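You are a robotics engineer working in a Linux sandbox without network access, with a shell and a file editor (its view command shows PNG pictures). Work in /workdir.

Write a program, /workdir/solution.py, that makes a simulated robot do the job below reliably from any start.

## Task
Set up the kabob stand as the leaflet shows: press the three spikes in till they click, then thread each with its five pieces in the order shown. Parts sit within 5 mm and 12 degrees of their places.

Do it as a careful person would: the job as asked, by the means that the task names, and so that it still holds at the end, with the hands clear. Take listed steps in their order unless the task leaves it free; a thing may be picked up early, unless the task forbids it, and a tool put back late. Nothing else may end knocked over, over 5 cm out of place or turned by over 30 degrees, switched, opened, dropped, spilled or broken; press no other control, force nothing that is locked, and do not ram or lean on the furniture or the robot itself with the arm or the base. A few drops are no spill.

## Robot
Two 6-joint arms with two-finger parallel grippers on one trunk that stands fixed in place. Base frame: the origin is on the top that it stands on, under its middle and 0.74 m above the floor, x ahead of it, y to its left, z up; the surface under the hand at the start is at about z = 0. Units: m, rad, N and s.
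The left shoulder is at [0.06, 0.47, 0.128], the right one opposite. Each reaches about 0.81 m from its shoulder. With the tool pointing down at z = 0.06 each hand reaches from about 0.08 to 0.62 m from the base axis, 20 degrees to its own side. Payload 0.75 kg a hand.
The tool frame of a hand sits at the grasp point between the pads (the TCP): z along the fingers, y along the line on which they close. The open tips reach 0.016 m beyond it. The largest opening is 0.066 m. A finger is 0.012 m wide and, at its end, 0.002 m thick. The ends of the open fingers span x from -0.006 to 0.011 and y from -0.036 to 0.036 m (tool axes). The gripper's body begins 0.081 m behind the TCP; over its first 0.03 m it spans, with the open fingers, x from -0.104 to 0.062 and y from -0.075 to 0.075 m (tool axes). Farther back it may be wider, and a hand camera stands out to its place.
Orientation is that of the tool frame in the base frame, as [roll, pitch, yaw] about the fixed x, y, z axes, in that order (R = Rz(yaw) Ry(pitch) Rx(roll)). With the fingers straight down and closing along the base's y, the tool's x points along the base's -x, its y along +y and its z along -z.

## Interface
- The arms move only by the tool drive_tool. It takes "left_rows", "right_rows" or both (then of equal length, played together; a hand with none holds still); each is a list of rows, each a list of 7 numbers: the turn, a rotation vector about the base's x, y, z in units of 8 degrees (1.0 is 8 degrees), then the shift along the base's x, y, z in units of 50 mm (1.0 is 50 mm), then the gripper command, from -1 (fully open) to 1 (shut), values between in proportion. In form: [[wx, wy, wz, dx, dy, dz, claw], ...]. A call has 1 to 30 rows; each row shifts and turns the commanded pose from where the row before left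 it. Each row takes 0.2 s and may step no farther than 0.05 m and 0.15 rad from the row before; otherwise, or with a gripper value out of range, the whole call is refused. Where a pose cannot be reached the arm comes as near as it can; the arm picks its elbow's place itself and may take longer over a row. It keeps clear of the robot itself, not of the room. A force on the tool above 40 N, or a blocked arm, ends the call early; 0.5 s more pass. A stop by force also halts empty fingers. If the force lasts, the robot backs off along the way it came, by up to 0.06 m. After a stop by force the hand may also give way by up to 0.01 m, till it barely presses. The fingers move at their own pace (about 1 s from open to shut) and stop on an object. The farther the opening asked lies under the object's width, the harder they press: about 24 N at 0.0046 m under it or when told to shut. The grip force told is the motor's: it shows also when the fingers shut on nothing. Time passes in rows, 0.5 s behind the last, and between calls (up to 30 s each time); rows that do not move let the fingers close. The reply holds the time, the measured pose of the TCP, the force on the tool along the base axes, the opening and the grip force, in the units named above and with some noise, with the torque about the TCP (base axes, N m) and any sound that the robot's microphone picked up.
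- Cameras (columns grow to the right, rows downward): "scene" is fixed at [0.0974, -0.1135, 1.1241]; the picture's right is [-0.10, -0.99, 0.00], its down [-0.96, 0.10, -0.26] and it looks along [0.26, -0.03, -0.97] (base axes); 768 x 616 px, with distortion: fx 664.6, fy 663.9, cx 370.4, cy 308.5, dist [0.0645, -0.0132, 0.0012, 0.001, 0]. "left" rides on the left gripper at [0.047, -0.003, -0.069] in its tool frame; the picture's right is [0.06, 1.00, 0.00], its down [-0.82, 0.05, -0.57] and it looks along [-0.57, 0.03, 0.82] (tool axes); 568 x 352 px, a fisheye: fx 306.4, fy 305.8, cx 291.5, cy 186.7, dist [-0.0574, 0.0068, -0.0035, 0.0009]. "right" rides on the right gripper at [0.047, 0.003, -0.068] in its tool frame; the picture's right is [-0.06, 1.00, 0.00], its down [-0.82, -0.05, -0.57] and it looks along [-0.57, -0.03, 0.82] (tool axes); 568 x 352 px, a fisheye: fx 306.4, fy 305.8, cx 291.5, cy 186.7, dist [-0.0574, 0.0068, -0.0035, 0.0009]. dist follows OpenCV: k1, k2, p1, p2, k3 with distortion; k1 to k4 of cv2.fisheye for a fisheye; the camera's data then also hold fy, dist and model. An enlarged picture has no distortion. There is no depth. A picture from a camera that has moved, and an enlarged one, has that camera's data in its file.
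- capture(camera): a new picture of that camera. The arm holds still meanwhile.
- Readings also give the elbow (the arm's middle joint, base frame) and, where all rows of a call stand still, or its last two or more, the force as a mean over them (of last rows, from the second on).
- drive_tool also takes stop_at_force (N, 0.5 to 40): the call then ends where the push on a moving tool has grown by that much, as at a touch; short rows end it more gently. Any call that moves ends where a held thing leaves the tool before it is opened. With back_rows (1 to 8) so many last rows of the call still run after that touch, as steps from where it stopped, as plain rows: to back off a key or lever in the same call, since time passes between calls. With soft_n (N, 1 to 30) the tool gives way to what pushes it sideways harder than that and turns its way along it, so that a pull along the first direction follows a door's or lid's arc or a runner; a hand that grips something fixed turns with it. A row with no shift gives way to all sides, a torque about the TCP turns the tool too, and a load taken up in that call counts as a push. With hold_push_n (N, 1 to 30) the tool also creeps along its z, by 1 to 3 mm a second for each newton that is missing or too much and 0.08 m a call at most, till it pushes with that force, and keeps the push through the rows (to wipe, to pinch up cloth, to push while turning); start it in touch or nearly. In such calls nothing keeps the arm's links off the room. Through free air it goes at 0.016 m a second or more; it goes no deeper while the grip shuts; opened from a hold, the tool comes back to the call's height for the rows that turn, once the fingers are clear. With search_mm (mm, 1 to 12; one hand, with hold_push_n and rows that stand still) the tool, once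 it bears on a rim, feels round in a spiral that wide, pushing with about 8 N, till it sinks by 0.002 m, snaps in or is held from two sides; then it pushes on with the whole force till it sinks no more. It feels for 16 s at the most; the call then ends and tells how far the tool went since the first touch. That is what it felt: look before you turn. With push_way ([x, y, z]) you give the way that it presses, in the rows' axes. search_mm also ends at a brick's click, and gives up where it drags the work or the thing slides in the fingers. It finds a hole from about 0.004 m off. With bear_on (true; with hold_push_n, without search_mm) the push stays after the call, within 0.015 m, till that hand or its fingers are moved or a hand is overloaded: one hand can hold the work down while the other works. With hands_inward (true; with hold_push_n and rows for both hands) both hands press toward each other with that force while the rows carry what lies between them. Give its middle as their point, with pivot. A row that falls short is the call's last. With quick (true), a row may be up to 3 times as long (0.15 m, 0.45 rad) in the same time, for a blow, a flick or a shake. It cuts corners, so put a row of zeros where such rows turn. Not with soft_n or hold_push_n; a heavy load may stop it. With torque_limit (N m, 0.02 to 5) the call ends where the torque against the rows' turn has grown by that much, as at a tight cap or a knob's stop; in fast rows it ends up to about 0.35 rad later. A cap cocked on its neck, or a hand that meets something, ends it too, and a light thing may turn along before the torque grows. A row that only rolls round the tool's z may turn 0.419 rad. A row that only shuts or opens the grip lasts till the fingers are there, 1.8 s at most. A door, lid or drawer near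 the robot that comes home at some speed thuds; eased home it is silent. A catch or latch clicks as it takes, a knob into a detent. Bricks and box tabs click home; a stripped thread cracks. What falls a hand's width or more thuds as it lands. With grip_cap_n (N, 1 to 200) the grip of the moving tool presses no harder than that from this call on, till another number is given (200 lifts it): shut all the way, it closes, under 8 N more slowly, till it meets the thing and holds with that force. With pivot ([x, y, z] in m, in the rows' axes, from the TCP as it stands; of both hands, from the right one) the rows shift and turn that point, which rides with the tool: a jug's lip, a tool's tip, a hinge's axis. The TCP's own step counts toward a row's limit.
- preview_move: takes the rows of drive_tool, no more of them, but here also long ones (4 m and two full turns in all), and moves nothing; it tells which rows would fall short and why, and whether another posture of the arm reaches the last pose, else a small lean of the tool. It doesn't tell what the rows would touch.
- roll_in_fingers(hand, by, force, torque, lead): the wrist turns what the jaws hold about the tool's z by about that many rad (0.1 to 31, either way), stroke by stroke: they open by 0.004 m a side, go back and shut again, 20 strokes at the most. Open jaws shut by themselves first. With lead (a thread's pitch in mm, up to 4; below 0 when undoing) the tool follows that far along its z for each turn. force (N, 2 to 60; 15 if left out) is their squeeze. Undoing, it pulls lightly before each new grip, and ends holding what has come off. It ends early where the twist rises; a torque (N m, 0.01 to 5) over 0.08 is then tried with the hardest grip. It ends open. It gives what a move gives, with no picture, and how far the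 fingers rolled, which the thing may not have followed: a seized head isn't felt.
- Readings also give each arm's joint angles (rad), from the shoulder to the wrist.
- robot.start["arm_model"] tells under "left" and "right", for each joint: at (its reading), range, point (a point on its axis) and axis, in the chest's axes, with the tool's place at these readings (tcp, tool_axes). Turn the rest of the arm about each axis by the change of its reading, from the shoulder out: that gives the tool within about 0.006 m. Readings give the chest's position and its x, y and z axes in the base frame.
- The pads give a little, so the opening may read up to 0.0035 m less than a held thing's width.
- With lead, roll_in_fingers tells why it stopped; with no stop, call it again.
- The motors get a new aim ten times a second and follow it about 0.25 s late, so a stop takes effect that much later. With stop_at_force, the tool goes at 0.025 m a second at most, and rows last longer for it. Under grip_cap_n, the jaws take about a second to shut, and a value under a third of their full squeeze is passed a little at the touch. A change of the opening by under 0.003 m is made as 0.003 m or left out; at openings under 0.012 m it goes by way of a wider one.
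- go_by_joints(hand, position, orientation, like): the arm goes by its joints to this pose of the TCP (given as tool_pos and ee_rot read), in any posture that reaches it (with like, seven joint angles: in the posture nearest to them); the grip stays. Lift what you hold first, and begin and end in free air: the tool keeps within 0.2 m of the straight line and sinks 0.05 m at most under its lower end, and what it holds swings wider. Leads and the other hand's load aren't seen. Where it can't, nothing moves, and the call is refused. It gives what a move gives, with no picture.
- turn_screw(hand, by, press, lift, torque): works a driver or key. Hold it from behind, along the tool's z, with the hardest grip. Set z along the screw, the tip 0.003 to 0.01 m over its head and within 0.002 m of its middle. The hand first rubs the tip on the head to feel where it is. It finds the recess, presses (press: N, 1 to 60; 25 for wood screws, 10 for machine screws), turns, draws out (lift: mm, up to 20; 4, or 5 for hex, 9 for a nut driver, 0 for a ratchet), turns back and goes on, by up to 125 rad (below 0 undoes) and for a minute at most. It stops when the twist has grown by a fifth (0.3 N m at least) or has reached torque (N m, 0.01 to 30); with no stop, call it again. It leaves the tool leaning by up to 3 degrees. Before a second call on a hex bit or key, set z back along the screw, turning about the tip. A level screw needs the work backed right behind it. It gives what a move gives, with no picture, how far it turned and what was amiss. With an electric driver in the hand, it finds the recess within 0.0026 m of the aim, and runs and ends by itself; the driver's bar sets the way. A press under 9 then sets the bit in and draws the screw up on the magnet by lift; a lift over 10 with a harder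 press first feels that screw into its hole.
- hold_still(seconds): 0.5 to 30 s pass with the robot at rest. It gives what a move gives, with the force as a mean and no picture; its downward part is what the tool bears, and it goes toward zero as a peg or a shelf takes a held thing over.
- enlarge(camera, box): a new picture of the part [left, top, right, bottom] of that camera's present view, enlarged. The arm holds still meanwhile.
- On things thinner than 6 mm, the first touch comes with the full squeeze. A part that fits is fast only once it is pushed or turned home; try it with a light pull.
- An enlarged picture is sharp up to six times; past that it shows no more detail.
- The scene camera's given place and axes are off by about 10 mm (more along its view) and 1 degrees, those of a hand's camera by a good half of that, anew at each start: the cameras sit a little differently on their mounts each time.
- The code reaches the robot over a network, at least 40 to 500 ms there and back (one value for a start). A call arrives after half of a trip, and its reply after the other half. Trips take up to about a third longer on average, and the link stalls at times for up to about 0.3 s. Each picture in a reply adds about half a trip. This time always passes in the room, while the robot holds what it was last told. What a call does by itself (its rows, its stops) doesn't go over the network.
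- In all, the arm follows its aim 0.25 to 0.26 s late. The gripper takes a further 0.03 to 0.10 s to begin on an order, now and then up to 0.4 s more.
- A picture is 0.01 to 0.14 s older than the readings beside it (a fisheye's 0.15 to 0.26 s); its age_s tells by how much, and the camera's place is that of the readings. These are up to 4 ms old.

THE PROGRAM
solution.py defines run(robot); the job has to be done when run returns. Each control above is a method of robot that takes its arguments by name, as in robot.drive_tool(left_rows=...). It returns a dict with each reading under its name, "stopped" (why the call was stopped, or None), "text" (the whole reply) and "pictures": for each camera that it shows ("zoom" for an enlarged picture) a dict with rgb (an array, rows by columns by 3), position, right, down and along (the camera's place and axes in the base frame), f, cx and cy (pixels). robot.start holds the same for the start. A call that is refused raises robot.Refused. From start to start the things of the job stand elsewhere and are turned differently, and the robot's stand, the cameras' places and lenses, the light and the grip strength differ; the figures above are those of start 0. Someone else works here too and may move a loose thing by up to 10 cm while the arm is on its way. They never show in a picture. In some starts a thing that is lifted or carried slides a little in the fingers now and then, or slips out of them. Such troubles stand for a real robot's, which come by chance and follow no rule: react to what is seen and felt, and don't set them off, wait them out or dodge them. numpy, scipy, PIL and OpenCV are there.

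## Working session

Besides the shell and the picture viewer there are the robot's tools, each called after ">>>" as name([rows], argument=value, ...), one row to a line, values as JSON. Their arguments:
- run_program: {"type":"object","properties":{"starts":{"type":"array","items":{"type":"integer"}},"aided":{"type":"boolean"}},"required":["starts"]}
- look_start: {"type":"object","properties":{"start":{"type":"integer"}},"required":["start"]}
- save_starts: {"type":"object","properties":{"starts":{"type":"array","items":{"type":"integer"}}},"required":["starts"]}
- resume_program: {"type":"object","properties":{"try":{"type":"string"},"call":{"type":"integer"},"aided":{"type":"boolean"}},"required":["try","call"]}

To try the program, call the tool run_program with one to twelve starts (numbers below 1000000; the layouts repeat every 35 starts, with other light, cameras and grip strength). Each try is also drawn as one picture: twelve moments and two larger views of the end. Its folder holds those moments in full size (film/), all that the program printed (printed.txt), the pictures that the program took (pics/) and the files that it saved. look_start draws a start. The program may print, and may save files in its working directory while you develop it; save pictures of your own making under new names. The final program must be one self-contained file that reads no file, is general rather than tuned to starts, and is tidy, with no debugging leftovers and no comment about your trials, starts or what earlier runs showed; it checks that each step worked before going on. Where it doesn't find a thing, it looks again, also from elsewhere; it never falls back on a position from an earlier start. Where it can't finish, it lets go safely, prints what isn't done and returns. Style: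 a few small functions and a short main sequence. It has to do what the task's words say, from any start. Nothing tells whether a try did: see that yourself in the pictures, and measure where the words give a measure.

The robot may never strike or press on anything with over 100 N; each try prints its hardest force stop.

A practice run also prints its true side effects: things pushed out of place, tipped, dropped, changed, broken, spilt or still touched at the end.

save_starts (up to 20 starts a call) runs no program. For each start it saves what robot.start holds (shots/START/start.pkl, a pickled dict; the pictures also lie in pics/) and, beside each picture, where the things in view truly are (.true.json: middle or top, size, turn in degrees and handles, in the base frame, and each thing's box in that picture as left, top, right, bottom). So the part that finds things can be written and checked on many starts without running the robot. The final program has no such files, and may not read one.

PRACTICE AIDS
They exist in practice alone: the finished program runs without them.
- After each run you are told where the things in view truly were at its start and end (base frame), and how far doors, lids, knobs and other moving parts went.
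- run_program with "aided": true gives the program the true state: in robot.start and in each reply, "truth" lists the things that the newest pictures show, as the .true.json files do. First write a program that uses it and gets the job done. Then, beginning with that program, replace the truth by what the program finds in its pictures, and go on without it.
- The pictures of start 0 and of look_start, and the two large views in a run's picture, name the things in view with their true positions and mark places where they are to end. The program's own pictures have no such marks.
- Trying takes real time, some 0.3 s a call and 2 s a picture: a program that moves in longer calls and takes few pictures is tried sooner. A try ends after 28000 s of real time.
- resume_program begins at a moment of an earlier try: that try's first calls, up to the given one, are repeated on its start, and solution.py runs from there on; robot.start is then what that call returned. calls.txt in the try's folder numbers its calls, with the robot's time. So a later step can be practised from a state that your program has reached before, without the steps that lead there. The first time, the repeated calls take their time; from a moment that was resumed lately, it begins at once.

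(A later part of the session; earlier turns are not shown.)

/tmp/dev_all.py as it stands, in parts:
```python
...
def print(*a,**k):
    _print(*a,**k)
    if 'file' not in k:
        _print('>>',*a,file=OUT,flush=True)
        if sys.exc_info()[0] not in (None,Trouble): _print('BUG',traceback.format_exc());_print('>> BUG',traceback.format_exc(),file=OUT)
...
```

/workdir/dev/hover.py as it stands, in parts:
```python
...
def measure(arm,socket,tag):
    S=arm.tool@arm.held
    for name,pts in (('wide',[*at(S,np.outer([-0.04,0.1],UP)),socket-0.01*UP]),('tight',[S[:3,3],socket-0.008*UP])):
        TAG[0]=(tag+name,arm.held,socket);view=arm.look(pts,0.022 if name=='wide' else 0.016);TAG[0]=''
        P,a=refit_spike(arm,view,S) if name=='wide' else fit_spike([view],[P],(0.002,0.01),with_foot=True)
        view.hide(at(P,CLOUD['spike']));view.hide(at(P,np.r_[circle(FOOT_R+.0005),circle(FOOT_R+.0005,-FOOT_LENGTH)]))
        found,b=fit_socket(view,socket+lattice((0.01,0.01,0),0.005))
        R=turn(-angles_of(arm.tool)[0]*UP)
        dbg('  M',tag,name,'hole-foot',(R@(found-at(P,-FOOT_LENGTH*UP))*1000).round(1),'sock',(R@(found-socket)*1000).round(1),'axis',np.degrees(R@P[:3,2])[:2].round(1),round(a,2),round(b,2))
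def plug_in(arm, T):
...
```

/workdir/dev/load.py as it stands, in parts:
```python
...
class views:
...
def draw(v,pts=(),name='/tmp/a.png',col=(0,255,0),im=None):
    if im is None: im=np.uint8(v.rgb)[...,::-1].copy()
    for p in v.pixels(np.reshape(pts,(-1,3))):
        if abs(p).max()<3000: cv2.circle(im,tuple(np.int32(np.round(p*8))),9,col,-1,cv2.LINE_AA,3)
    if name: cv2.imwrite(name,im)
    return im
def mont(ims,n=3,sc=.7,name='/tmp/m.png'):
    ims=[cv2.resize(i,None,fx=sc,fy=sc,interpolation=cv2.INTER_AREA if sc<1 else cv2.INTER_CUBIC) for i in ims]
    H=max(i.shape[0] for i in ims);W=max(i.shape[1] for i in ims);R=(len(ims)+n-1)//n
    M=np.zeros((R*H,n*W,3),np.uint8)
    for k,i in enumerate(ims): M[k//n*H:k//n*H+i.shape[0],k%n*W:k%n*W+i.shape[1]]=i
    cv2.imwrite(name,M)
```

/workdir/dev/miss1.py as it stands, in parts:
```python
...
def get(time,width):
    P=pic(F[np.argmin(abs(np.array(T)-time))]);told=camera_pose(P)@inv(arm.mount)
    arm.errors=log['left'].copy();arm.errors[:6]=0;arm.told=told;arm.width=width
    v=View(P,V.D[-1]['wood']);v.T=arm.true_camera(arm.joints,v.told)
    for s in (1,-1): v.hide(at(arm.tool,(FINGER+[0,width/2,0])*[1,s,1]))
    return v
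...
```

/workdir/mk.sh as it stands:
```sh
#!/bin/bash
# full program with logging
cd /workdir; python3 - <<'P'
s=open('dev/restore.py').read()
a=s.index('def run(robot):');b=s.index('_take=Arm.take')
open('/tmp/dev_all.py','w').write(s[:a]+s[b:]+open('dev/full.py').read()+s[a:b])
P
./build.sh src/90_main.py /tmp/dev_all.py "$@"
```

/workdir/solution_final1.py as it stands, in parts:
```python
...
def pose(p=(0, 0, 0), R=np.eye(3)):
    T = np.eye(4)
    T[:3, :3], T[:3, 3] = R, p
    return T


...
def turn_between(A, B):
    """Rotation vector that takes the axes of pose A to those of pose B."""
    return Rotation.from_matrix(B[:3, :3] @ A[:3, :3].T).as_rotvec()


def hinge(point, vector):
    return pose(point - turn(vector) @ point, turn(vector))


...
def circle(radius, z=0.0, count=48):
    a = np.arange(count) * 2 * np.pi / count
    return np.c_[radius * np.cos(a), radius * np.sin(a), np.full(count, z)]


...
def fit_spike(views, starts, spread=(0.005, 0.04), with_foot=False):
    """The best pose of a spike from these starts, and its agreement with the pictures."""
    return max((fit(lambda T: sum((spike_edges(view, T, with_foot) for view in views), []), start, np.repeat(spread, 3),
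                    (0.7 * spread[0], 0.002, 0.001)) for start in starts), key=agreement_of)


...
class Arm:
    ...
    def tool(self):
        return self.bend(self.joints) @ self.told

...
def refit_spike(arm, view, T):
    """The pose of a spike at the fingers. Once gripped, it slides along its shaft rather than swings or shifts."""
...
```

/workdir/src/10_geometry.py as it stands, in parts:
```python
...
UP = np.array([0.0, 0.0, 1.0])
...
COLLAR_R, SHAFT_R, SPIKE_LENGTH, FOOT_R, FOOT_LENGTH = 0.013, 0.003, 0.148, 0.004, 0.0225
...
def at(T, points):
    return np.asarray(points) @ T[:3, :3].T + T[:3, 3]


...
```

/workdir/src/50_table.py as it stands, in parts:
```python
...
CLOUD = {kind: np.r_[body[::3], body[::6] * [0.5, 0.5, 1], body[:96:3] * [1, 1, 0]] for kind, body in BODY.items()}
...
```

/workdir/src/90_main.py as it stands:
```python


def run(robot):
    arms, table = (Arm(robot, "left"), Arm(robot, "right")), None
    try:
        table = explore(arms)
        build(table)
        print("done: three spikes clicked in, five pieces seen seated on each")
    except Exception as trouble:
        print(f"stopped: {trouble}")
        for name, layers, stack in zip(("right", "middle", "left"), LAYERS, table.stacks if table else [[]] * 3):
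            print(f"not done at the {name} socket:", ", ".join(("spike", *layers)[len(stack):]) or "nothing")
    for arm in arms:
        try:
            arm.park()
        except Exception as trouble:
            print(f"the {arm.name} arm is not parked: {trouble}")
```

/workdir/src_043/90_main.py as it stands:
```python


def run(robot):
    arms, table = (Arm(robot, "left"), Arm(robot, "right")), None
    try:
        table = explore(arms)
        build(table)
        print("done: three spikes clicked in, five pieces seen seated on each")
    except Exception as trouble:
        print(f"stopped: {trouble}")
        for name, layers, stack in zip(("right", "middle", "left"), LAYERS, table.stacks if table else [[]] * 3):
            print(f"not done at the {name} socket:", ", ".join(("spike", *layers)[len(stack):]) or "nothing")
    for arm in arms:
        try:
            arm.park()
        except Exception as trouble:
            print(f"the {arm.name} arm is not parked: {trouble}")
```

>>> run_program(starts=[1269,1186,1237,1240,1163,1173,1226,1232], aided=true)

```text
start 1269: the program ran to its end; ended at 682 s after 458 calls; force stops 0; side effects: none; picture: runs/050_start1269/film.png
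truly, at the start (base frame, m): iron drip pan middle [0.398, -0.058, 0.013], turned -79.0 degrees; zucchini wheel middle [0.488, -0.313, 0.014], turned -97.0 degrees; beef meatball middle [0.597, 0.184, 0.016], turned -166.0 degrees; red onion wheel middle [0.504, -0.245, 0.009], turned 125.0 degrees; paneer cube middle [0.402, 0.37, 0.025], turned 157.0 degrees; yellow tomato middle [0.148, -0.278, 0.015], turned 13.0 degrees; red onion wheel middle [0.39, -0.385, 0.013], turned -88.0 degrees; paneer cube middle [0.272, -0.009, 0.013], turned -107.0 degrees; yellow tomato middle [0.325, -0.362, 0.019], turned -141.0 degrees; zucchini wheel middle [0.251, -0.538, 0.01], turned -149.0 degrees; beef meatball middle [0.397, 0.256, 0.028], turned -90.0 degrees; zucchini wheel middle [0.322, -0.434, 0.014], turned -89.0 degrees; beef meatball middle [0.569, 0.374, 0.016], turned 54.0 degrees; red onion wheel middle [0.503, -0.459, 0.013], turned 151.0 degrees; paneer cube middle [0.261, -0.068, 0.013], turned 116.0 degrees; yellow tomato middle [0.407, -0.548, 0.015], turned -166.0 degrees
truly, at the end (base frame, m): iron drip pan middle [0.398, -0.058, 0.013], turned -79.0 degrees; zucchini wheel middle [0.488, -0.313, 0.014], turned -97.0 degrees; beef meatball middle [0.597, 0.184, 0.016], turned -166.0 degrees; red onion wheel middle [0.504, -0.245, 0.009], turned 125.0 degrees; paneer cube middle [0.399, 0.372, 0.025], turned 157.0 degrees; yellow tomato middle [0.148, -0.278, 0.015], turned 13.0 degrees; red onion wheel middle [0.39, -0.385, 0.013], turned -88.0 degrees; paneer cube middle [0.272, -0.009, 0.013], turned -107.0 degrees; yellow tomato middle [0.325, -0.362, 0.019], turned -141.0 degrees; zucchini wheel middle [0.251, -0.538, 0.01], turned -149.0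 degrees; beef meatball middle [0.394, 0.258, 0.028], turned -90.0 degrees; zucchini wheel middle [0.322, -0.434, 0.014], turned -89.0 degrees; beef meatball middle [0.569, 0.374, 0.016], turned 54.0 degrees; red onion wheel middle [0.503, -0.459, 0.013], turned 151.0 degrees; paneer cube middle [0.261, -0.068, 0.013], turned 116.0 degrees; yellow tomato middle [0.407, -0.548, 0.015], turned -166.0 degrees
done: three spikes clicked in, five pieces seen seated on each

start 1186: the program ran to its end; ended at 659 s after 449 calls; force stops 0; side effects: none; picture: runs/050_start1186/film.png
truly, at the start (base frame, m): iron drip pan middle [0.351, -0.147, 0.013], turned -76.0 degrees; zucchini wheel middle [0.434, -0.439, 0.014], turned -100.0 degrees; beef meatball middle [0.539, 0.23, 0.016], turned -43.0 degrees; red onion wheel middle [0.276, -0.434, 0.013], turned 13.0 degrees; paneer cube middle [0.199, -0.014, 0.013], turned -147.0 degrees; yellow tomato middle [0.189, -0.238, 0.015], turned 35.0 degrees; red onion wheel middle [0.332, -0.506, 0.013], turned -91.0 degrees; paneer cube middle [0.167, 0.298, 0.015], turned -137.0 degrees; yellow tomato middle [0.18, -0.393, 0.015], turned -62.0 degrees; zucchini wheel middle [0.54, -0.594, 0.01], turned 64.0 degrees; beef meatball middle [0.358, 0.173, 0.028], turned -86.0 degrees; zucchini wheel middle [0.4, -0.576, 0.014], turned -169.0 degrees; beef meatball middle [0.259, 0.243, 0.028], turned -66.0 degrees; red onion wheel middle [0.394, -0.496, 0.013], turned -98.0 degrees; paneer cube middle [0.27, 0.139, 0.025], turned -72.0 degrees; yellow tomato middle [0.283, -0.585, 0.019], turned -115.0 degrees
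truly, at the end (base frame, m): iron drip pan middle [0.351, -0.147, 0.013], turned -76.0 degrees; zucchini wheel middle [0.434, -0.439, 0.014], turned -100.0 degrees; beef meatball middle [0.539, 0.23, 0.016], turned -43.0 degrees; red onion wheel middle [0.276, -0.434, 0.013], turned 13.0 degrees; paneer cube middle [0.199, -0.014, 0.013], turned -147.0 degrees; yellow tomato middle [0.189, -0.238, 0.015], turned 35.0 degrees; red onion wheel middle [0.332, -0.506, 0.013], turned -91.0 degrees; paneer cube middle [0.167, 0.298, 0.015], turned -137.0 degrees; yellow tomato middle [0.18, -0.393, 0.015], turned -62.0 degrees; zucchini wheel middle [0.54, -0.594, 0.01], turned 64.0 degrees; beef meatball middle [0.355, 0.176, 0.028], turned -85.0 degrees; zucchini wheel middle [0.4, -0.576, 0.014], turned -169.0 degrees; beef meatball middle [0.255, 0.244, 0.028], turned -65.0 degrees; red onion wheel middle [0.394, -0.496, 0.013], turned -98.0 degrees; paneer cube middle [0.267, 0.14, 0.025], turned -71.0 degrees; yellow tomato middle [0.283, -0.585, 0.019], turned -115.0 degrees
done: three spikes clicked in, five pieces seen seated on each

start 1237: the program ran to its end; ended at 765 s after 468 calls; force stops 0; side effects: none; picture: runs/050_start1237/film.png
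truly, at the start (base frame, m): iron drip pan middle [0.329, -0.172, 0.013], turned -89.0 degrees; zucchini wheel middle [0.438, -0.413, 0.014], turned -97.0 degrees; beef meatball middle [0.278, 0.002, 0.016], turned 23.0 degrees; red onion wheel middle [0.451, -0.293, 0.009], turned 84.0 degrees; paneer cube middle [0.202, 0.153, 0.025], turned 60.0 degrees; yellow tomato middle [0.535, -0.56, 0.015], turned 33.0 degrees; red onion wheel middle [0.34, -0.485, 0.013], turned -88.0 degrees; paneer cube middle [0.29, 0.202, 0.025], turned -172.0 degrees; yellow tomato middle [0.106, -0.632, 0.015], turned 167.0 degrees; zucchini wheel middle [0.455, -0.213, 0.01], turned -138.0 degrees; beef meatball middle [0.366, 0.154, 0.028], turned -87.0 degrees; zucchini wheel middle [0.604, -0.47, 0.01], turned -81.0 degrees; beef meatball middle [0.36, 0.221, 0.028], turned 66.0 degrees; red onion wheel middle [0.154, -0.344, 0.009], turned -15.0 degrees; paneer cube middle [0.247, 0.309, 0.013], turned 109.0 degrees; yellow tomato middle [0.178, -0.222, 0.015], turned 149.0 degrees
truly, at the end (base frame, m): iron drip pan middle [0.329, -0.172, 0.013], turned -89.0 degrees; zucchini wheel middle [0.438, -0.413, 0.014], turned -97.0 degrees; beef meatball middle [0.278, 0.002, 0.016], turned 23.0 degrees; red onion wheel middle [0.451, -0.293, 0.009], turned 84.0 degrees; paneer cube middle [0.202, 0.153, 0.025], turned 60.0 degrees; yellow tomato middle [0.535, -0.56, 0.015], turned 33.0 degrees; red onion wheel middle [0.34, -0.485, 0.013], turned -88.0 degrees; paneer cube middle [0.29, 0.202, 0.025], turned -173.0 degrees; yellow tomato middle [0.106, -0.632, 0.015], turned 167.0 degrees; zucchini wheel middle [0.455, -0.213, 0.01], turned -138.0 degrees; beef meatball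 middle [0.366, 0.154, 0.028], turned -87.0 degrees; zucchini wheel middle [0.604, -0.47, 0.01], turned -81.0 degrees; beef meatball middle [0.361, 0.221, 0.028], turned 66.0 degrees; red onion wheel middle [0.154, -0.344, 0.009], turned -15.0 degrees; paneer cube middle [0.247, 0.309, 0.013], turned 109.0 degrees; yellow tomato middle [0.178, -0.222, 0.015], turned 149.0 degrees
done: three spikes clicked in, five pieces seen seated on each

start 1240: the program ran to its end; ended at 664 s after 462 calls; force stops 0; side effects: none; picture: runs/050_start1240/film.png
truly, at the start (base frame, m): iron drip pan middle [0.334, -0.048, 0.013], turned -90.0 degrees; zucchini wheel middle [0.438, -0.313, 0.014], turned -97.0 degrees; beef meatball middle [0.44, 0.117, 0.016], turned -98.0 degrees; red onion wheel middle [0.276, -0.239, 0.009], turned 157.0 degrees; paneer cube middle [0.177, 0.312, 0.018], turned 10.0 degrees; yellow tomato middle [0.377, -0.22, 0.015], turned 127.0 degrees; red onion wheel middle [0.34, -0.385, 0.013], turned -88.0 degrees; paneer cube middle [0.236, 0.211, 0.025], turned 86.0 degrees; yellow tomato middle [0.374, -0.446, 0.019], turned -52.0 degrees; zucchini wheel middle [0.359, -0.544, 0.01], turned -54.0 degrees; beef meatball middle [0.362, 0.261, 0.028], turned -92.0 degrees; zucchini wheel middle [0.619, -0.45, 0.01], turned 152.0 degrees; beef meatball middle [0.331, 0.1, 0.016], turned 157.0 degrees; red onion wheel middle [0.127, -0.21, 0.009], turned -42.0 degrees; paneer cube middle [0.534, 0.255, 0.013], turned -75.0 degrees; yellow tomato middle [0.563, -0.373, 0.015], turned -153.0 degrees
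truly, at the end (base frame, m): iron drip pan middle [0.333, -0.046, 0.013], turned -90.0 degrees; zucchini wheel middle [0.438, -0.313, 0.014], turned -97.0 degrees; beef meatball middle [0.44, 0.117, 0.016], turned -98.0 degrees; red onion wheel middle [0.276, -0.239, 0.009], turned 157.0 degrees; paneer cube middle [0.175, 0.312, 0.019], turned 10.0 degrees; yellow tomato middle [0.377, -0.22, 0.015], turned 127.0 degrees; red onion wheel middle [0.34, -0.385, 0.013], turned -88.0 degrees; paneer cube middle [0.234, 0.212, 0.025], turned 86.0 degrees; yellow tomato middle [0.374, -0.446, 0.019], turned -52.0 degrees; zucchini wheel middle [0.359, -0.544, 0.01], turned -54.0 degrees; beef meatball middle [0.359, 0.262, 0.028], turned -91.0 degrees; zucchini wheel middle [0.619, -0.45, 0.01], turned 152.0 degrees; beef meatball middle [0.331, 0.102, 0.016], turned 157.0 degrees; red onion wheel middle [0.127, -0.21, 0.009], turned -42.0 degrees; paneer cube middle [0.534, 0.255, 0.013], turned -75.0 degrees; yellow tomato middle [0.563, -0.373, 0.015], turned -153.0 degrees
done: three spikes clicked in, five pieces seen seated on each

start 1163: the program ran to its end; ended at 569 s after 454 calls; force stops 0; side effects: none; picture: runs/050_start1163/film.png
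truly, at the start (base frame, m): iron drip pan middle [0.324, -0.17, 0.013], turned -90.0 degrees; zucchini wheel middle [0.427, -0.402, 0.014], turned -94.0 degrees; beef meatball middle [0.45, -0.018, 0.018], turned 104.0 degrees; red onion wheel middle [0.466, -0.257, 0.009], turned -171.0 degrees; paneer cube middle [0.174, 0.218, 0.018], turned 59.0 degrees; yellow tomato middle [0.328, -0.612, 0.015], turned 175.0 degrees; red onion wheel middle [0.332, -0.478, 0.013], turned -85.0 degrees; paneer cube middle [0.333, 0.252, 0.019], turned -68.0 degrees; yellow tomato middle [0.27, -0.577, 0.019], turned -59.0 degrees; zucchini wheel middle [0.506, -0.574, 0.01], turned -20.0 degrees; beef meatball middle [0.359, 0.119, 0.028], turned -91.0 degrees; zucchini wheel middle [0.096, -0.184, 0.01], turned -154.0 degrees; beef meatball middle [0.192, -0.061, 0.016], turned 102.0 degrees; red onion wheel middle [0.339, -0.417, 0.013], turned 155.0 degrees; paneer cube middle [0.223, 0.286, 0.013], turned 174.0 degrees; yellow tomato middle [0.424, -0.637, 0.015], turned 87.0 degrees
truly, at the end (base frame, m): iron drip pan middle [0.324, -0.17, 0.013], turned -90.0 degrees; zucchini wheel middle [0.427, -0.402, 0.014], turned -94.0 degrees; beef meatball middle [0.448, -0.019, 0.016], turned 110.0 degrees; red onion wheel middle [0.466, -0.257, 0.009], turned -171.0 degrees; paneer cube middle [0.173, 0.218, 0.019], turned 59.0 degrees; yellow tomato middle [0.328, -0.612, 0.015], turned 175.0 degrees; red onion wheel middle [0.332, -0.478, 0.013], turned -85.0 degrees; paneer cube middle [0.333, 0.252, 0.019], turned -69.0 degrees; yellow tomato middle [0.27, -0.577, 0.019], turned -59.0 degrees; zucchini wheel middle [0.506, -0.574, 0.01], turned -20.0 degrees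; beef meatball middle [0.357, 0.12, 0.028], turned -91.0 degrees; zucchini wheel middle [0.096, -0.184, 0.01], turned -154.0 degrees; beef meatball middle [0.192, -0.061, 0.016], turned 102.0 degrees; red onion wheel middle [0.339, -0.417, 0.013], turned 155.0 degrees; paneer cube middle [0.223, 0.286, 0.013], turned 174.0 degrees; yellow tomato middle [0.424, -0.637, 0.015], turned 87.0 degrees
done: three spikes clicked in, five pieces seen seated on each

start 1173: the program ran to its end; ended at 580 s after 443 calls; force stops 0; side effects: none; picture: runs/050_start1173/film.png
truly, at the start (base frame, m): iron drip pan middle [0.306, 0.018, 0.013], turned -92.0 degrees; zucchini wheel middle [0.438, -0.213, 0.014], turned -97.0 degrees; beef meatball middle [0.548, 0.317, 0.016], turned -65.0 degrees; red onion wheel middle [0.348, -0.213, 0.013], turned -97.0 degrees; paneer cube middle [0.338, 0.227, 0.018], turned 121.0 degrees; yellow tomato middle [0.137, -0.061, 0.015], turned -29.0 degrees; red onion wheel middle [0.34, -0.285, 0.013], turned -88.0 degrees; paneer cube middle [0.543, 0.38, 0.013], turned 48.0 degrees; yellow tomato middle [0.106, -0.343, 0.015], turned 44.0 degrees; zucchini wheel middle [0.418, -0.319, 0.014], turned -103.0 degrees; beef meatball middle [0.335, 0.363, 0.028], turned -92.0 degrees; zucchini wheel middle [0.451, -0.109, 0.01], turned 92.0 degrees; beef meatball middle [0.459, 0.172, 0.016], turned -82.0 degrees; red onion wheel middle [0.223, -0.297, 0.013], turned 57.0 degrees; paneer cube middle [0.463, 0.119, 0.013], turned -11.0 degrees; yellow tomato middle [0.526, -0.299, 0.015], turned -72.0 degrees
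truly, at the end (base frame, m): iron drip pan middle [0.306, 0.018, 0.013], turned -92.0 degrees; zucchini wheel middle [0.438, -0.213, 0.014], turned -97.0 degrees; beef meatball middle [0.548, 0.317, 0.016], turned -65.0 degrees; red onion wheel middle [0.348, -0.213, 0.013], turned -97.0 degrees; paneer cube middle [0.337, 0.227, 0.018], turned 122.0 degrees; yellow tomato middle [0.137, -0.061, 0.015], turned -29.0 degrees; red onion wheel middle [0.34, -0.285, 0.013], turned -88.0 degrees; paneer cube middle [0.543, 0.38, 0.013], turned 48.0 degrees; yellow tomato middle [0.106, -0.343, 0.015], turned 44.0 degrees; zucchini wheel middle [0.418, -0.319, 0.014], turned -103.0 degrees; beef meatball middle [0.333, 0.363, 0.028], turned -92.0 degrees; zucchini wheel middle [0.451, -0.109, 0.01], turned 92.0 degrees; beef meatball middle [0.459, 0.172, 0.016], turned -82.0 degrees; red onion wheel middle [0.223, -0.297, 0.013], turned 57.0 degrees; paneer cube middle [0.463, 0.119, 0.013], turned -11.0 degrees; yellow tomato middle [0.526, -0.299, 0.015], turned -72.0 degrees
done: three spikes clicked in, five pieces seen seated on each

start 1226: the program ran to its end; ended at 541 s after 448 calls; force stops 0; side effects: none; picture: runs/050_start1226/film.png
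truly, at the start (base frame, m): iron drip pan middle [0.345, -0.105, 0.013], turned -83.0 degrees; zucchini wheel middle [0.488, -0.363, 0.014], turned -97.0 degrees; beef meatball middle [0.6, 0.224, 0.016], turned 121.0 degrees; red onion wheel middle [0.419, -0.595, 0.009], turned 114.0 degrees; paneer cube middle [0.2, 0.097, 0.013], turned -5.0 degrees; yellow tomato middle [0.655, -0.372, 0.015], turned 98.0 degrees; red onion wheel middle [0.39, -0.435, 0.013], turned -88.0 degrees; paneer cube middle [0.438, 0.338, 0.018], turned 137.0 degrees; yellow tomato middle [0.335, -0.438, 0.019], turned -109.0 degrees; zucchini wheel middle [0.317, -0.298, 0.01], turned 8.0 degrees; beef meatball middle [0.39, 0.207, 0.028], turned -94.0 degrees; zucchini wheel middle [0.49, -0.079, 0.01], turned -92.0 degrees; beef meatball middle [0.539, 0.297, 0.016], turned -99.0 degrees; red onion wheel middle [0.467, -0.191, 0.009], turned -10.0 degrees; paneer cube middle [0.308, 0.278, 0.025], turned -136.0 degrees; yellow tomato middle [0.517, -0.484, 0.019], turned -54.0 degrees
truly, at the end (base frame, m): iron drip pan middle [0.345, -0.105, 0.013], turned -83.0 degrees; zucchini wheel middle [0.488, -0.363, 0.014], turned -97.0 degrees; beef meatball middle [0.6, 0.224, 0.016], turned 121.0 degrees; red onion wheel middle [0.419, -0.595, 0.009], turned 114.0 degrees; paneer cube middle [0.2, 0.097, 0.013], turned -5.0 degrees; yellow tomato middle [0.655, -0.372, 0.015], turned 98.0 degrees; red onion wheel middle [0.39, -0.435, 0.013], turned -88.0 degrees; paneer cube middle [0.437, 0.338, 0.018], turned 136.0 degrees; yellow tomato middle [0.335, -0.438, 0.019], turned -109.0 degrees; zucchini wheel middle [0.317, -0.298, 0.01], turned 8.0 degrees; beef meatball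 middle [0.389, 0.208, 0.028], turned -94.0 degrees; zucchini wheel middle [0.49, -0.079, 0.01], turned -92.0 degrees; beef meatball middle [0.539, 0.297, 0.016], turned -99.0 degrees; red onion wheel middle [0.467, -0.191, 0.009], turned -10.0 degrees; paneer cube middle [0.307, 0.278, 0.025], turned -136.0 degrees; yellow tomato middle [0.517, -0.484, 0.019], turned -54.0 degrees
done: three spikes clicked in, five pieces seen seated on each

start 1232: the program ran to its end; ended at 699 s after 434 calls; force stops 0; side effects: none; picture: runs/050_start1232/film.png
truly, at the start (base frame, m): iron drip pan middle [0.374, 0.08, 0.013], turned -90.0 degrees; zucchini wheel middle [0.488, -0.163, 0.014], turned -97.0 degrees; beef meatball middle [0.322, 0.552, 0.016], turned 116.0 degrees; red onion wheel middle [0.606, -0.218, 0.009], turned 144.0 degrees; paneer cube middle [0.229, 0.21, 0.013], turned -131.0 degrees; yellow tomato middle [0.216, 0.129, 0.015], turned -9.0 degrees; red onion wheel middle [0.39, -0.235, 0.013], turned -88.0 degrees; paneer cube middle [0.431, 0.544, 0.013], turned -55.0 degrees; yellow tomato middle [0.13, -0.137, 0.015], turned -45.0 degrees; zucchini wheel middle [0.252, -0.045, 0.01], turned -11.0 degrees; beef meatball middle [0.409, 0.382, 0.028], turned -91.0 degrees; zucchini wheel middle [0.671, -0.316, 0.01], turned -8.0 degrees; beef meatball middle [0.487, 0.001, 0.016], turned 142.0 degrees; red onion wheel middle [0.486, -0.265, 0.013], turned 48.0 degrees; paneer cube middle [0.505, 0.18, 0.013], turned 64.0 degrees; yellow tomato middle [0.203, -0.112, 0.015], turned 111.0 degrees
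truly, at the end (base frame, m): iron drip pan middle [0.372, 0.082, 0.013], turned -91.0 degrees; zucchini wheel middle [0.488, -0.163, 0.014], turned -97.0 degrees; beef meatball middle [0.322, 0.552, 0.016], turned 116.0 degrees; red onion wheel middle [0.606, -0.218, 0.009], turned 144.0 degrees; paneer cube middle [0.229, 0.21, 0.013], turned -131.0 degrees; yellow tomato middle [0.216, 0.129, 0.015], turned -9.0 degrees; red onion wheel middle [0.39, -0.235, 0.013], turned -88.0 degrees; paneer cube middle [0.431, 0.544, 0.013], turned -55.0 degrees; yellow tomato middle [0.13, -0.137, 0.015], turned -45.0 degrees; zucchini wheel middle [0.252, -0.045, 0.01], turned -11.0 degrees; beef meatball middle [0.407, 0.382, 0.028], turned -90.0 degrees; zucchini wheel middle [0.671, -0.316, 0.01], turned -8.0 degrees; beef meatball middle [0.487, 0.001, 0.016], turned 142.0 degrees; red onion wheel middle [0.486, -0.265, 0.013], turned 48.0 degrees; paneer cube middle [0.505, 0.18, 0.013], turned 64.0 degrees; yellow tomato middle [0.203, -0.112, 0.015], turned 111.0 degrees
done: three spikes clicked in, five pieces seen seated on each
```

```bash
cd /workdir; for f in runs/050_*/log.txt; do echo "== ${f:14:4}"; grep -E "^  (M hover tight|M down tight|M searched tight|lowered|searched|pressed)|^>>" $f | sed -e 's/hole-foot//; s/ tight//; s/stopped in row.*/k/; s/  */ /g; s/\[ /[/g' | awk '/M hover/{printf "\n"} {printf "%s", $0}' | sed -e 's/sock \[[^]]*\]//g; s/pressed True \[[^]]*\] \[[^]]*\]/OK/g; s/>> done.*//; s/ axis//g' | cut -c1-330; echo; done
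```

```text
== 1163

 M hover [0.5 0.5 -13.6]  [0.3 0.3] 0.89 0.56 lowered True [-0.2 0.3 4.5] M down [3. 0.2 14.1]  [-0.1 -0.1] 0.79 0.84 OK
 M hover [-0.9 1.1 -14.8]  [-0.6 0.2] 0.84 1.0 lowered True [0.5 0.4 4.3] M down [-0.5 0.1 17.3]  [0.1 -0.2] 0.74 0.93 OK
 M hover [0.6 2.4 -16.4]  [-0.3 0.4] 0.7 1.0 lowered False [1.8 -0.5 16.9] M down [-2.2 -0.1 5.4]  [0. -0.1] 0.75 1.0 searched [2.1 1.8 -1.1] k M searched [-1.9 -0.3 18. ]  [-1.7 1. ] 0.61 0.96 OK

== 1173

 M hover [0.2 -1. -12.8]  [0.1 -0.1] 0.89 1.0 lowered True [-0.1 0.1 4.4] M down [-0.5 -0.1 17.1]  [-0. 0.3] 0.75 0.93 OK
 M hover [0.1 0.9 -12.7]  [0.2 -0.4] 0.88 1.0 lowered False [0. 0.9 14.4] M down [0.7 -0.1 5.3]  [-0.1 0. ] 0.9 1.0 searched [-0.2 1.2 1.1] None M searched [-0.5 -0. 18.7]  [-0.5 0.3] 0.77 0.89 OK
 M hover [0.2 -0.3 -13.2]  [0.2 -0. ] 0.83 1.0 lowered True [0.8 0.4 5.1] M down [-0.3 -0.2 15.6]  [0.2 -0.1] 0.78 0.93 OK

== 1186

 M hover [1.8 -0.7 -11.9]  [-0. -0.1] 0.72 0.99 lowered True [0.4 -0. 5.1] M down [0.1 0. 16.1]  [-0.9 -0.1] 0.7 0.9 OK
 M hover [0.4 -0.8 -13.8]  [-0.1 -0.1] 0.86 1.0 lowered True [-0.8 0.3 3.4] M down [0.9 -0.3 17.5]  [-0.9 -0. ] 0.75 0.93 OK
 M hover [2. 0.5 -13.5]  [-0.1 -0.2] 0.87 1.0 lowered True [1.4 0.9 5. ] M down [-0.1 -0.1 16.2]  [-0.1 -0.2] 0.81 0.92 OK

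== 1226

 M hover [3.9 -2.4 -14.1]  [-0.1 -0. ] 0.89 0.76 lowered True [-1.3 0.1 3.1] M down [0.6 -0.1 16.9]  [-1. -0.3] 0.8 0.95 OK
 M hover [1.2 -0.7 -13.3]  [-0.1 -0. ] 0.87 1.0 lowered True [-0.3 0.1 4.2] M down [-0.2 0. 17.8]  [-0.9 -0.1] 0.79 0.93 OK
 M hover [0.3 -0.3 -14.8]  [0.2 -0.1] 0.78 0.98 lowered True [0.6 0.4 2.1] M down [-0.5 0.2 18.5]  [-0. 0.] 0.7 0.92 OK

== 1232

 M hover [-1.3 1.4 -10.6]  [0.3 -0.3] 0.86 0.69 lowered False [0.8 0.9 15.6] M down [0.3 -0. 4.4]  [0.8 -0.5] 0.86 0.98 searched [-3.8 4.2 -0. ] k M searched [2.1 0.2 19.9]  [-0.4 0.1] 0.65 0.74 OK
 M hover [-2. 0.7 -10.6]  [0. -0.] 0.77 0.82 lowered False [-1.7 -0.8 19.3] M down [1.8 2.6 0.4]  [0.1 -0.2] 0.72 0.99 searched [0.1 1.4 2.1] k M searched [0.8 0. 16.9]  [-0. -0.3] 0.64 0.92 OK
 M hover [-1.8 0.3 -12.7]  [0.3 -0.1] 0.68 0.71 lowered True [0. 0.6 4.8] M down [0.9 0.1 16.7]  [1.1 0.2] 0.68 0.94 OK

== 1237

 M hover [-1. -0.8 -15.9]  [0.1 -0.1] 0.67 0.95 lowered True [-0.2 -0.5 4.5] M down [-0.2 0. 16.2]  [0.3 -0.2] 0.57 0.86 OK
 M hover [-0.7 -1.1 -14.9]  [0.4 0.1] 0.85 0.98 lowered True [-0.1 0.3 4.5] M down [-0. 0. 17.2]  [1. 0.1] 0.77 0.93 OK
 M hover [-0. -0.4 -12.6]  [-0.1 -0.3] 0.89 0.99 lowered True [0.7 0.1 4.9] M down [-0.5 0.2 17.4]  [0.2 0.3] 0.78 0.95 OK

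== 1240

 M hover [0.5 0.2 -11.8]  [-0. 0.4] 0.77 0.99 lowered False [-0. 0.2 15. ] M down [1.8 -0.1 4.9]  [1.4 0. ] 0.83 0.91 searched [-1.5 2.2 0.1] None M searched [1.8 -0. 17.2]  [-1.4 -0.2] 0.6 0.79 OK
 M hover [-1.6 0.3 -13.4]  [-0.3 -0.4] 0.88 0.96 lowered False [1.2 0.2 13.7] M down [-0.1 -0.1 5.8]  [2.3 0.4] 0.9 1.0 searched [0.4 0.1 1.6] k M searched [0.7 -0.2 17.4]  [1. 0.] 0.79 0.9 OK
 M hover [0.5 1.8 -12.2]  [0. -0.2] 0.91 0.99 lowered False [0.1 1.8 17.4] M down [1.9 0.7 2.8]  [1. -0.1] 0.87 1.0 searched [0.4 2.9 0.2] None M searched [0.7 -0.1 18.4]  [-0.4 0.1] 0.63 0.84 OK

== 1269

 M hover [1.2 1.5 -12.8]  [-0.3 0. ] 0.87 0.98 lowered True [-0. -0.1 4.7] M down [0.5 0.1 16.8]  [-0.2 -0.1] 0.76 0.84 OK
 M hover [-0.4 0.8 -13.8]  [0. -0.2] 0.88 1.0 lowered True [-0.3 -0.2 3.6] M down [-0.1 -0.1 18. ]  [0.1 -0.1] 0.82 0.95 OK
 M hover [0.4 1.1 -11.4]  [0. -0.] 0.81 1.0 lowered True [0.3 1.1 3.1] M down [-0.1 -0.2 18.2]  [-0.4 -0.3] 0.68 0.95 OK
```

```bash
cd /workdir && for f in runs/050_*/log.txt; do grep -E -A2 "^  lowered False" $f | grep "M down" | sed -e 's/hole-foot//; s/  */ /g; s/\[ /[/g' | paste - - | sed -e "s/^/${f:14:4}/; s/ axis//g; s/M down //g"; done; cat > /tmp/v.py <<'P'
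import sys;sys.path.insert(0,'dev')
from load import *
import solution as S
V=views('050_start1232');ims=[]
for i,d in enumerate(V.D):
    if d['tag'] and d['tag'][0] in ('hovertight','downtight'): ims.append(np.uint8(V[i].rgb)[...,::-1])
mont(ims,3,.6)
P
python3 /tmp/v.py
```

```text
1163 wide [-2.6 0.5 4.7] sock [-0.3 2.1 0.1] [-0. -0.] 0.74 1.0	 tight [-2.2 -0.1 5.4] sock [-0.4 2. 0.4] [0. -0.1] 0.75 1.0
1173 wide [0.8 -0. 5.2] sock [0.4 0.6 -0. ] [-0.1 0.1] 0.87 1.0	 tight [0.7 -0.1 5.3] sock [0.4 0.6 0. ] [-0.1 0. ] 0.9 1.0
1232 wide [0.1 0.1 4.5] sock [1.1 1.5 -0.2] [0.7 -0.4] 0.84 0.93	 tight [0.3 -0. 4.4] sock [1. 1.5 -0.1] [0.8 -0.5] 0.86 0.98
1232 wide [1.8 3.2 -0.3] sock [0.3 2.1 -0.6] [0. -0.2] 0.68 0.93	 tight [1.8 2.6 0.4] sock [0.2 2.2 -0.3] [0.1 -0.2] 0.72 0.99
1240 wide [0.8 -0. 5.2] sock [-0. 0. 0.4] [1.3 0.1] 0.82 0.9	 tight [1.8 -0.1 4.9] sock [0.8 -0.1 0.1] [1.4 0. ] 0.83 0.91
1240 wide [-0.8 -0.1 6.1] sock [0. 0.6 0.4] [2.1 0.4] 0.89 0.88	 tight [-0.1 -0.1 5.8] sock [0.9 0.6 -0.2] [2.3 0.4] 0.9 1.0
1240 wide [2. 1.1 2.5] sock [0.1 3. 0.7] [1. -0.] 0.87 1.0	 tight [1.9 0.7 2.8] sock [0. 3.1 0.7] [1. -0.1] 0.87 1.0
```

View /tmp/m.png

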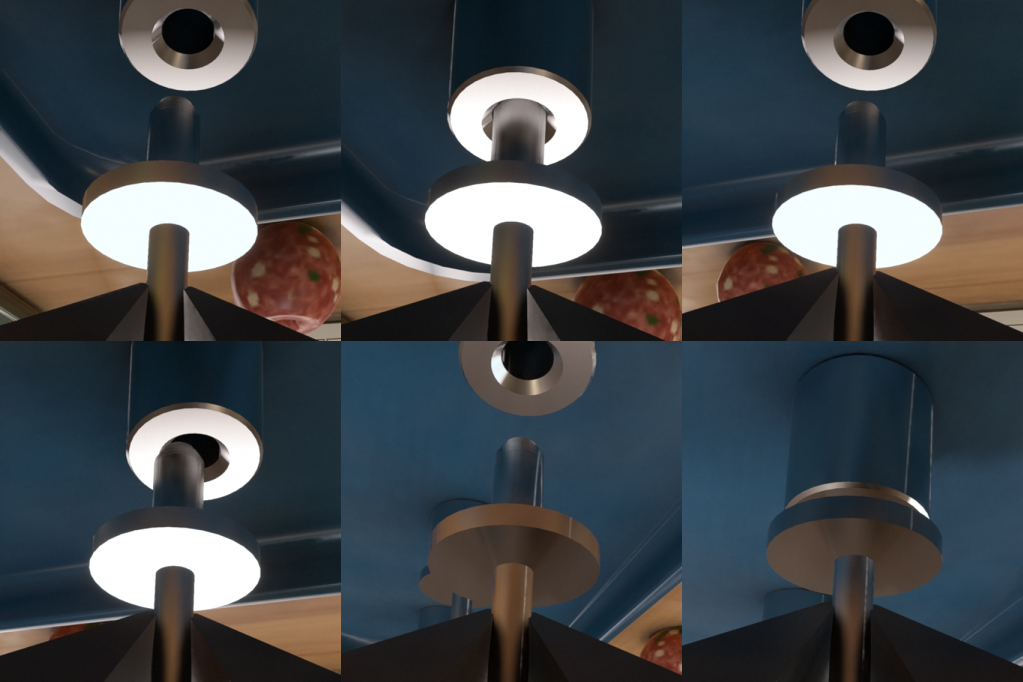

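```bash
cd /workdir && ./mk.sh && cat > dev/swing1.py <<'P'
import sys;sys.path.insert(0,'dev')
from miss1 import *
def scan(v,tool,H):
    T=tool@H;out=[]
    for angle in np.arange(-.75,.76,.15):
        sw=hinge(tool[:3,3],angle*tool[:3,1])
        P,a=max((fit_spike([v],[sw@T@pose(s*UP)],(0.002,0.03),with_foot=True) for s in np.arange(-0.051,0.022,0.003)),key=agreement_of)
        out.append((a,P,angle))
        print(f' {angle:.2f}:{a:.2f}',end='')
    a,P,angle=max(out,key=lambda o:o[0]);print(' best',round(norm(turn_between(T,P)),2),(at(inv(T),P[:3,3])*1000).round(1));return P
H=[d['tag'][1] for d in V.D if d['tag']][0];ims=[]
pts=np.r_[circle(COLLAR_R),circle(COLLAR_R,-.003),circle(FOOT_R,-FOOT_LENGTH),CLOUD['spike']]
for time in (371,387,461):
    v=get(time,0.0047);arm.opening=0
    if time<400: P,a=refit_spike(arm,v,arm.tool@H);H=inv(arm.tool)@P
    P=scan(v,arm.tool,H);ims.append(draw(v,at(P,pts),name=None))
W=views('049_start1269');v=W[0];P=scan(v,v.tool,v.extra['tag'][1]);ims.append(draw(v,at(P,pts),name=None))
mont(ims[2:],2,1)
P
python3 dev/swing1.py
```

```text
 -0.75:0.26 -0.60:0.46 -0.45:0.46 -0.30:0.39 -0.15:0.43 0.00:0.81 0.15:0.74 0.30:0.61 0.45:0.67 0.60:0.73 0.75:0.57 best 0.02 [-1.4  0.1  0.6]
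 -0.75:0.28 -0.60:0.43 -0.45:0.42 -0.30:0.44 -0.15:0.50 0.00:0.77 0.15:0.66 0.30:0.60 0.45:0.66 0.60:0.79 0.75:0.60 best 0.61 [-10.6  -0.6   2.3]
 -0.75:0.33 -0.60:0.37 -0.45:0.35 -0.30:0.37 -0.15:0.44 0.00:0.50 0.15:0.43 0.30:0.45 0.45:0.51 0.60:0.57 0.75:0.54 best 0.6 [-18.6  -0.1  -9.7]
 -0.75:0.34 -0.60:0.45 -0.45:0.46 -0.30:0.42 -0.15:0.48 0.00:0.54 0.15:0.78 0.30:0.83 0.45:0.78 0.60:0.62 0.75:0.56 best 0.3 [-4.6 -0.6  3.4]
```

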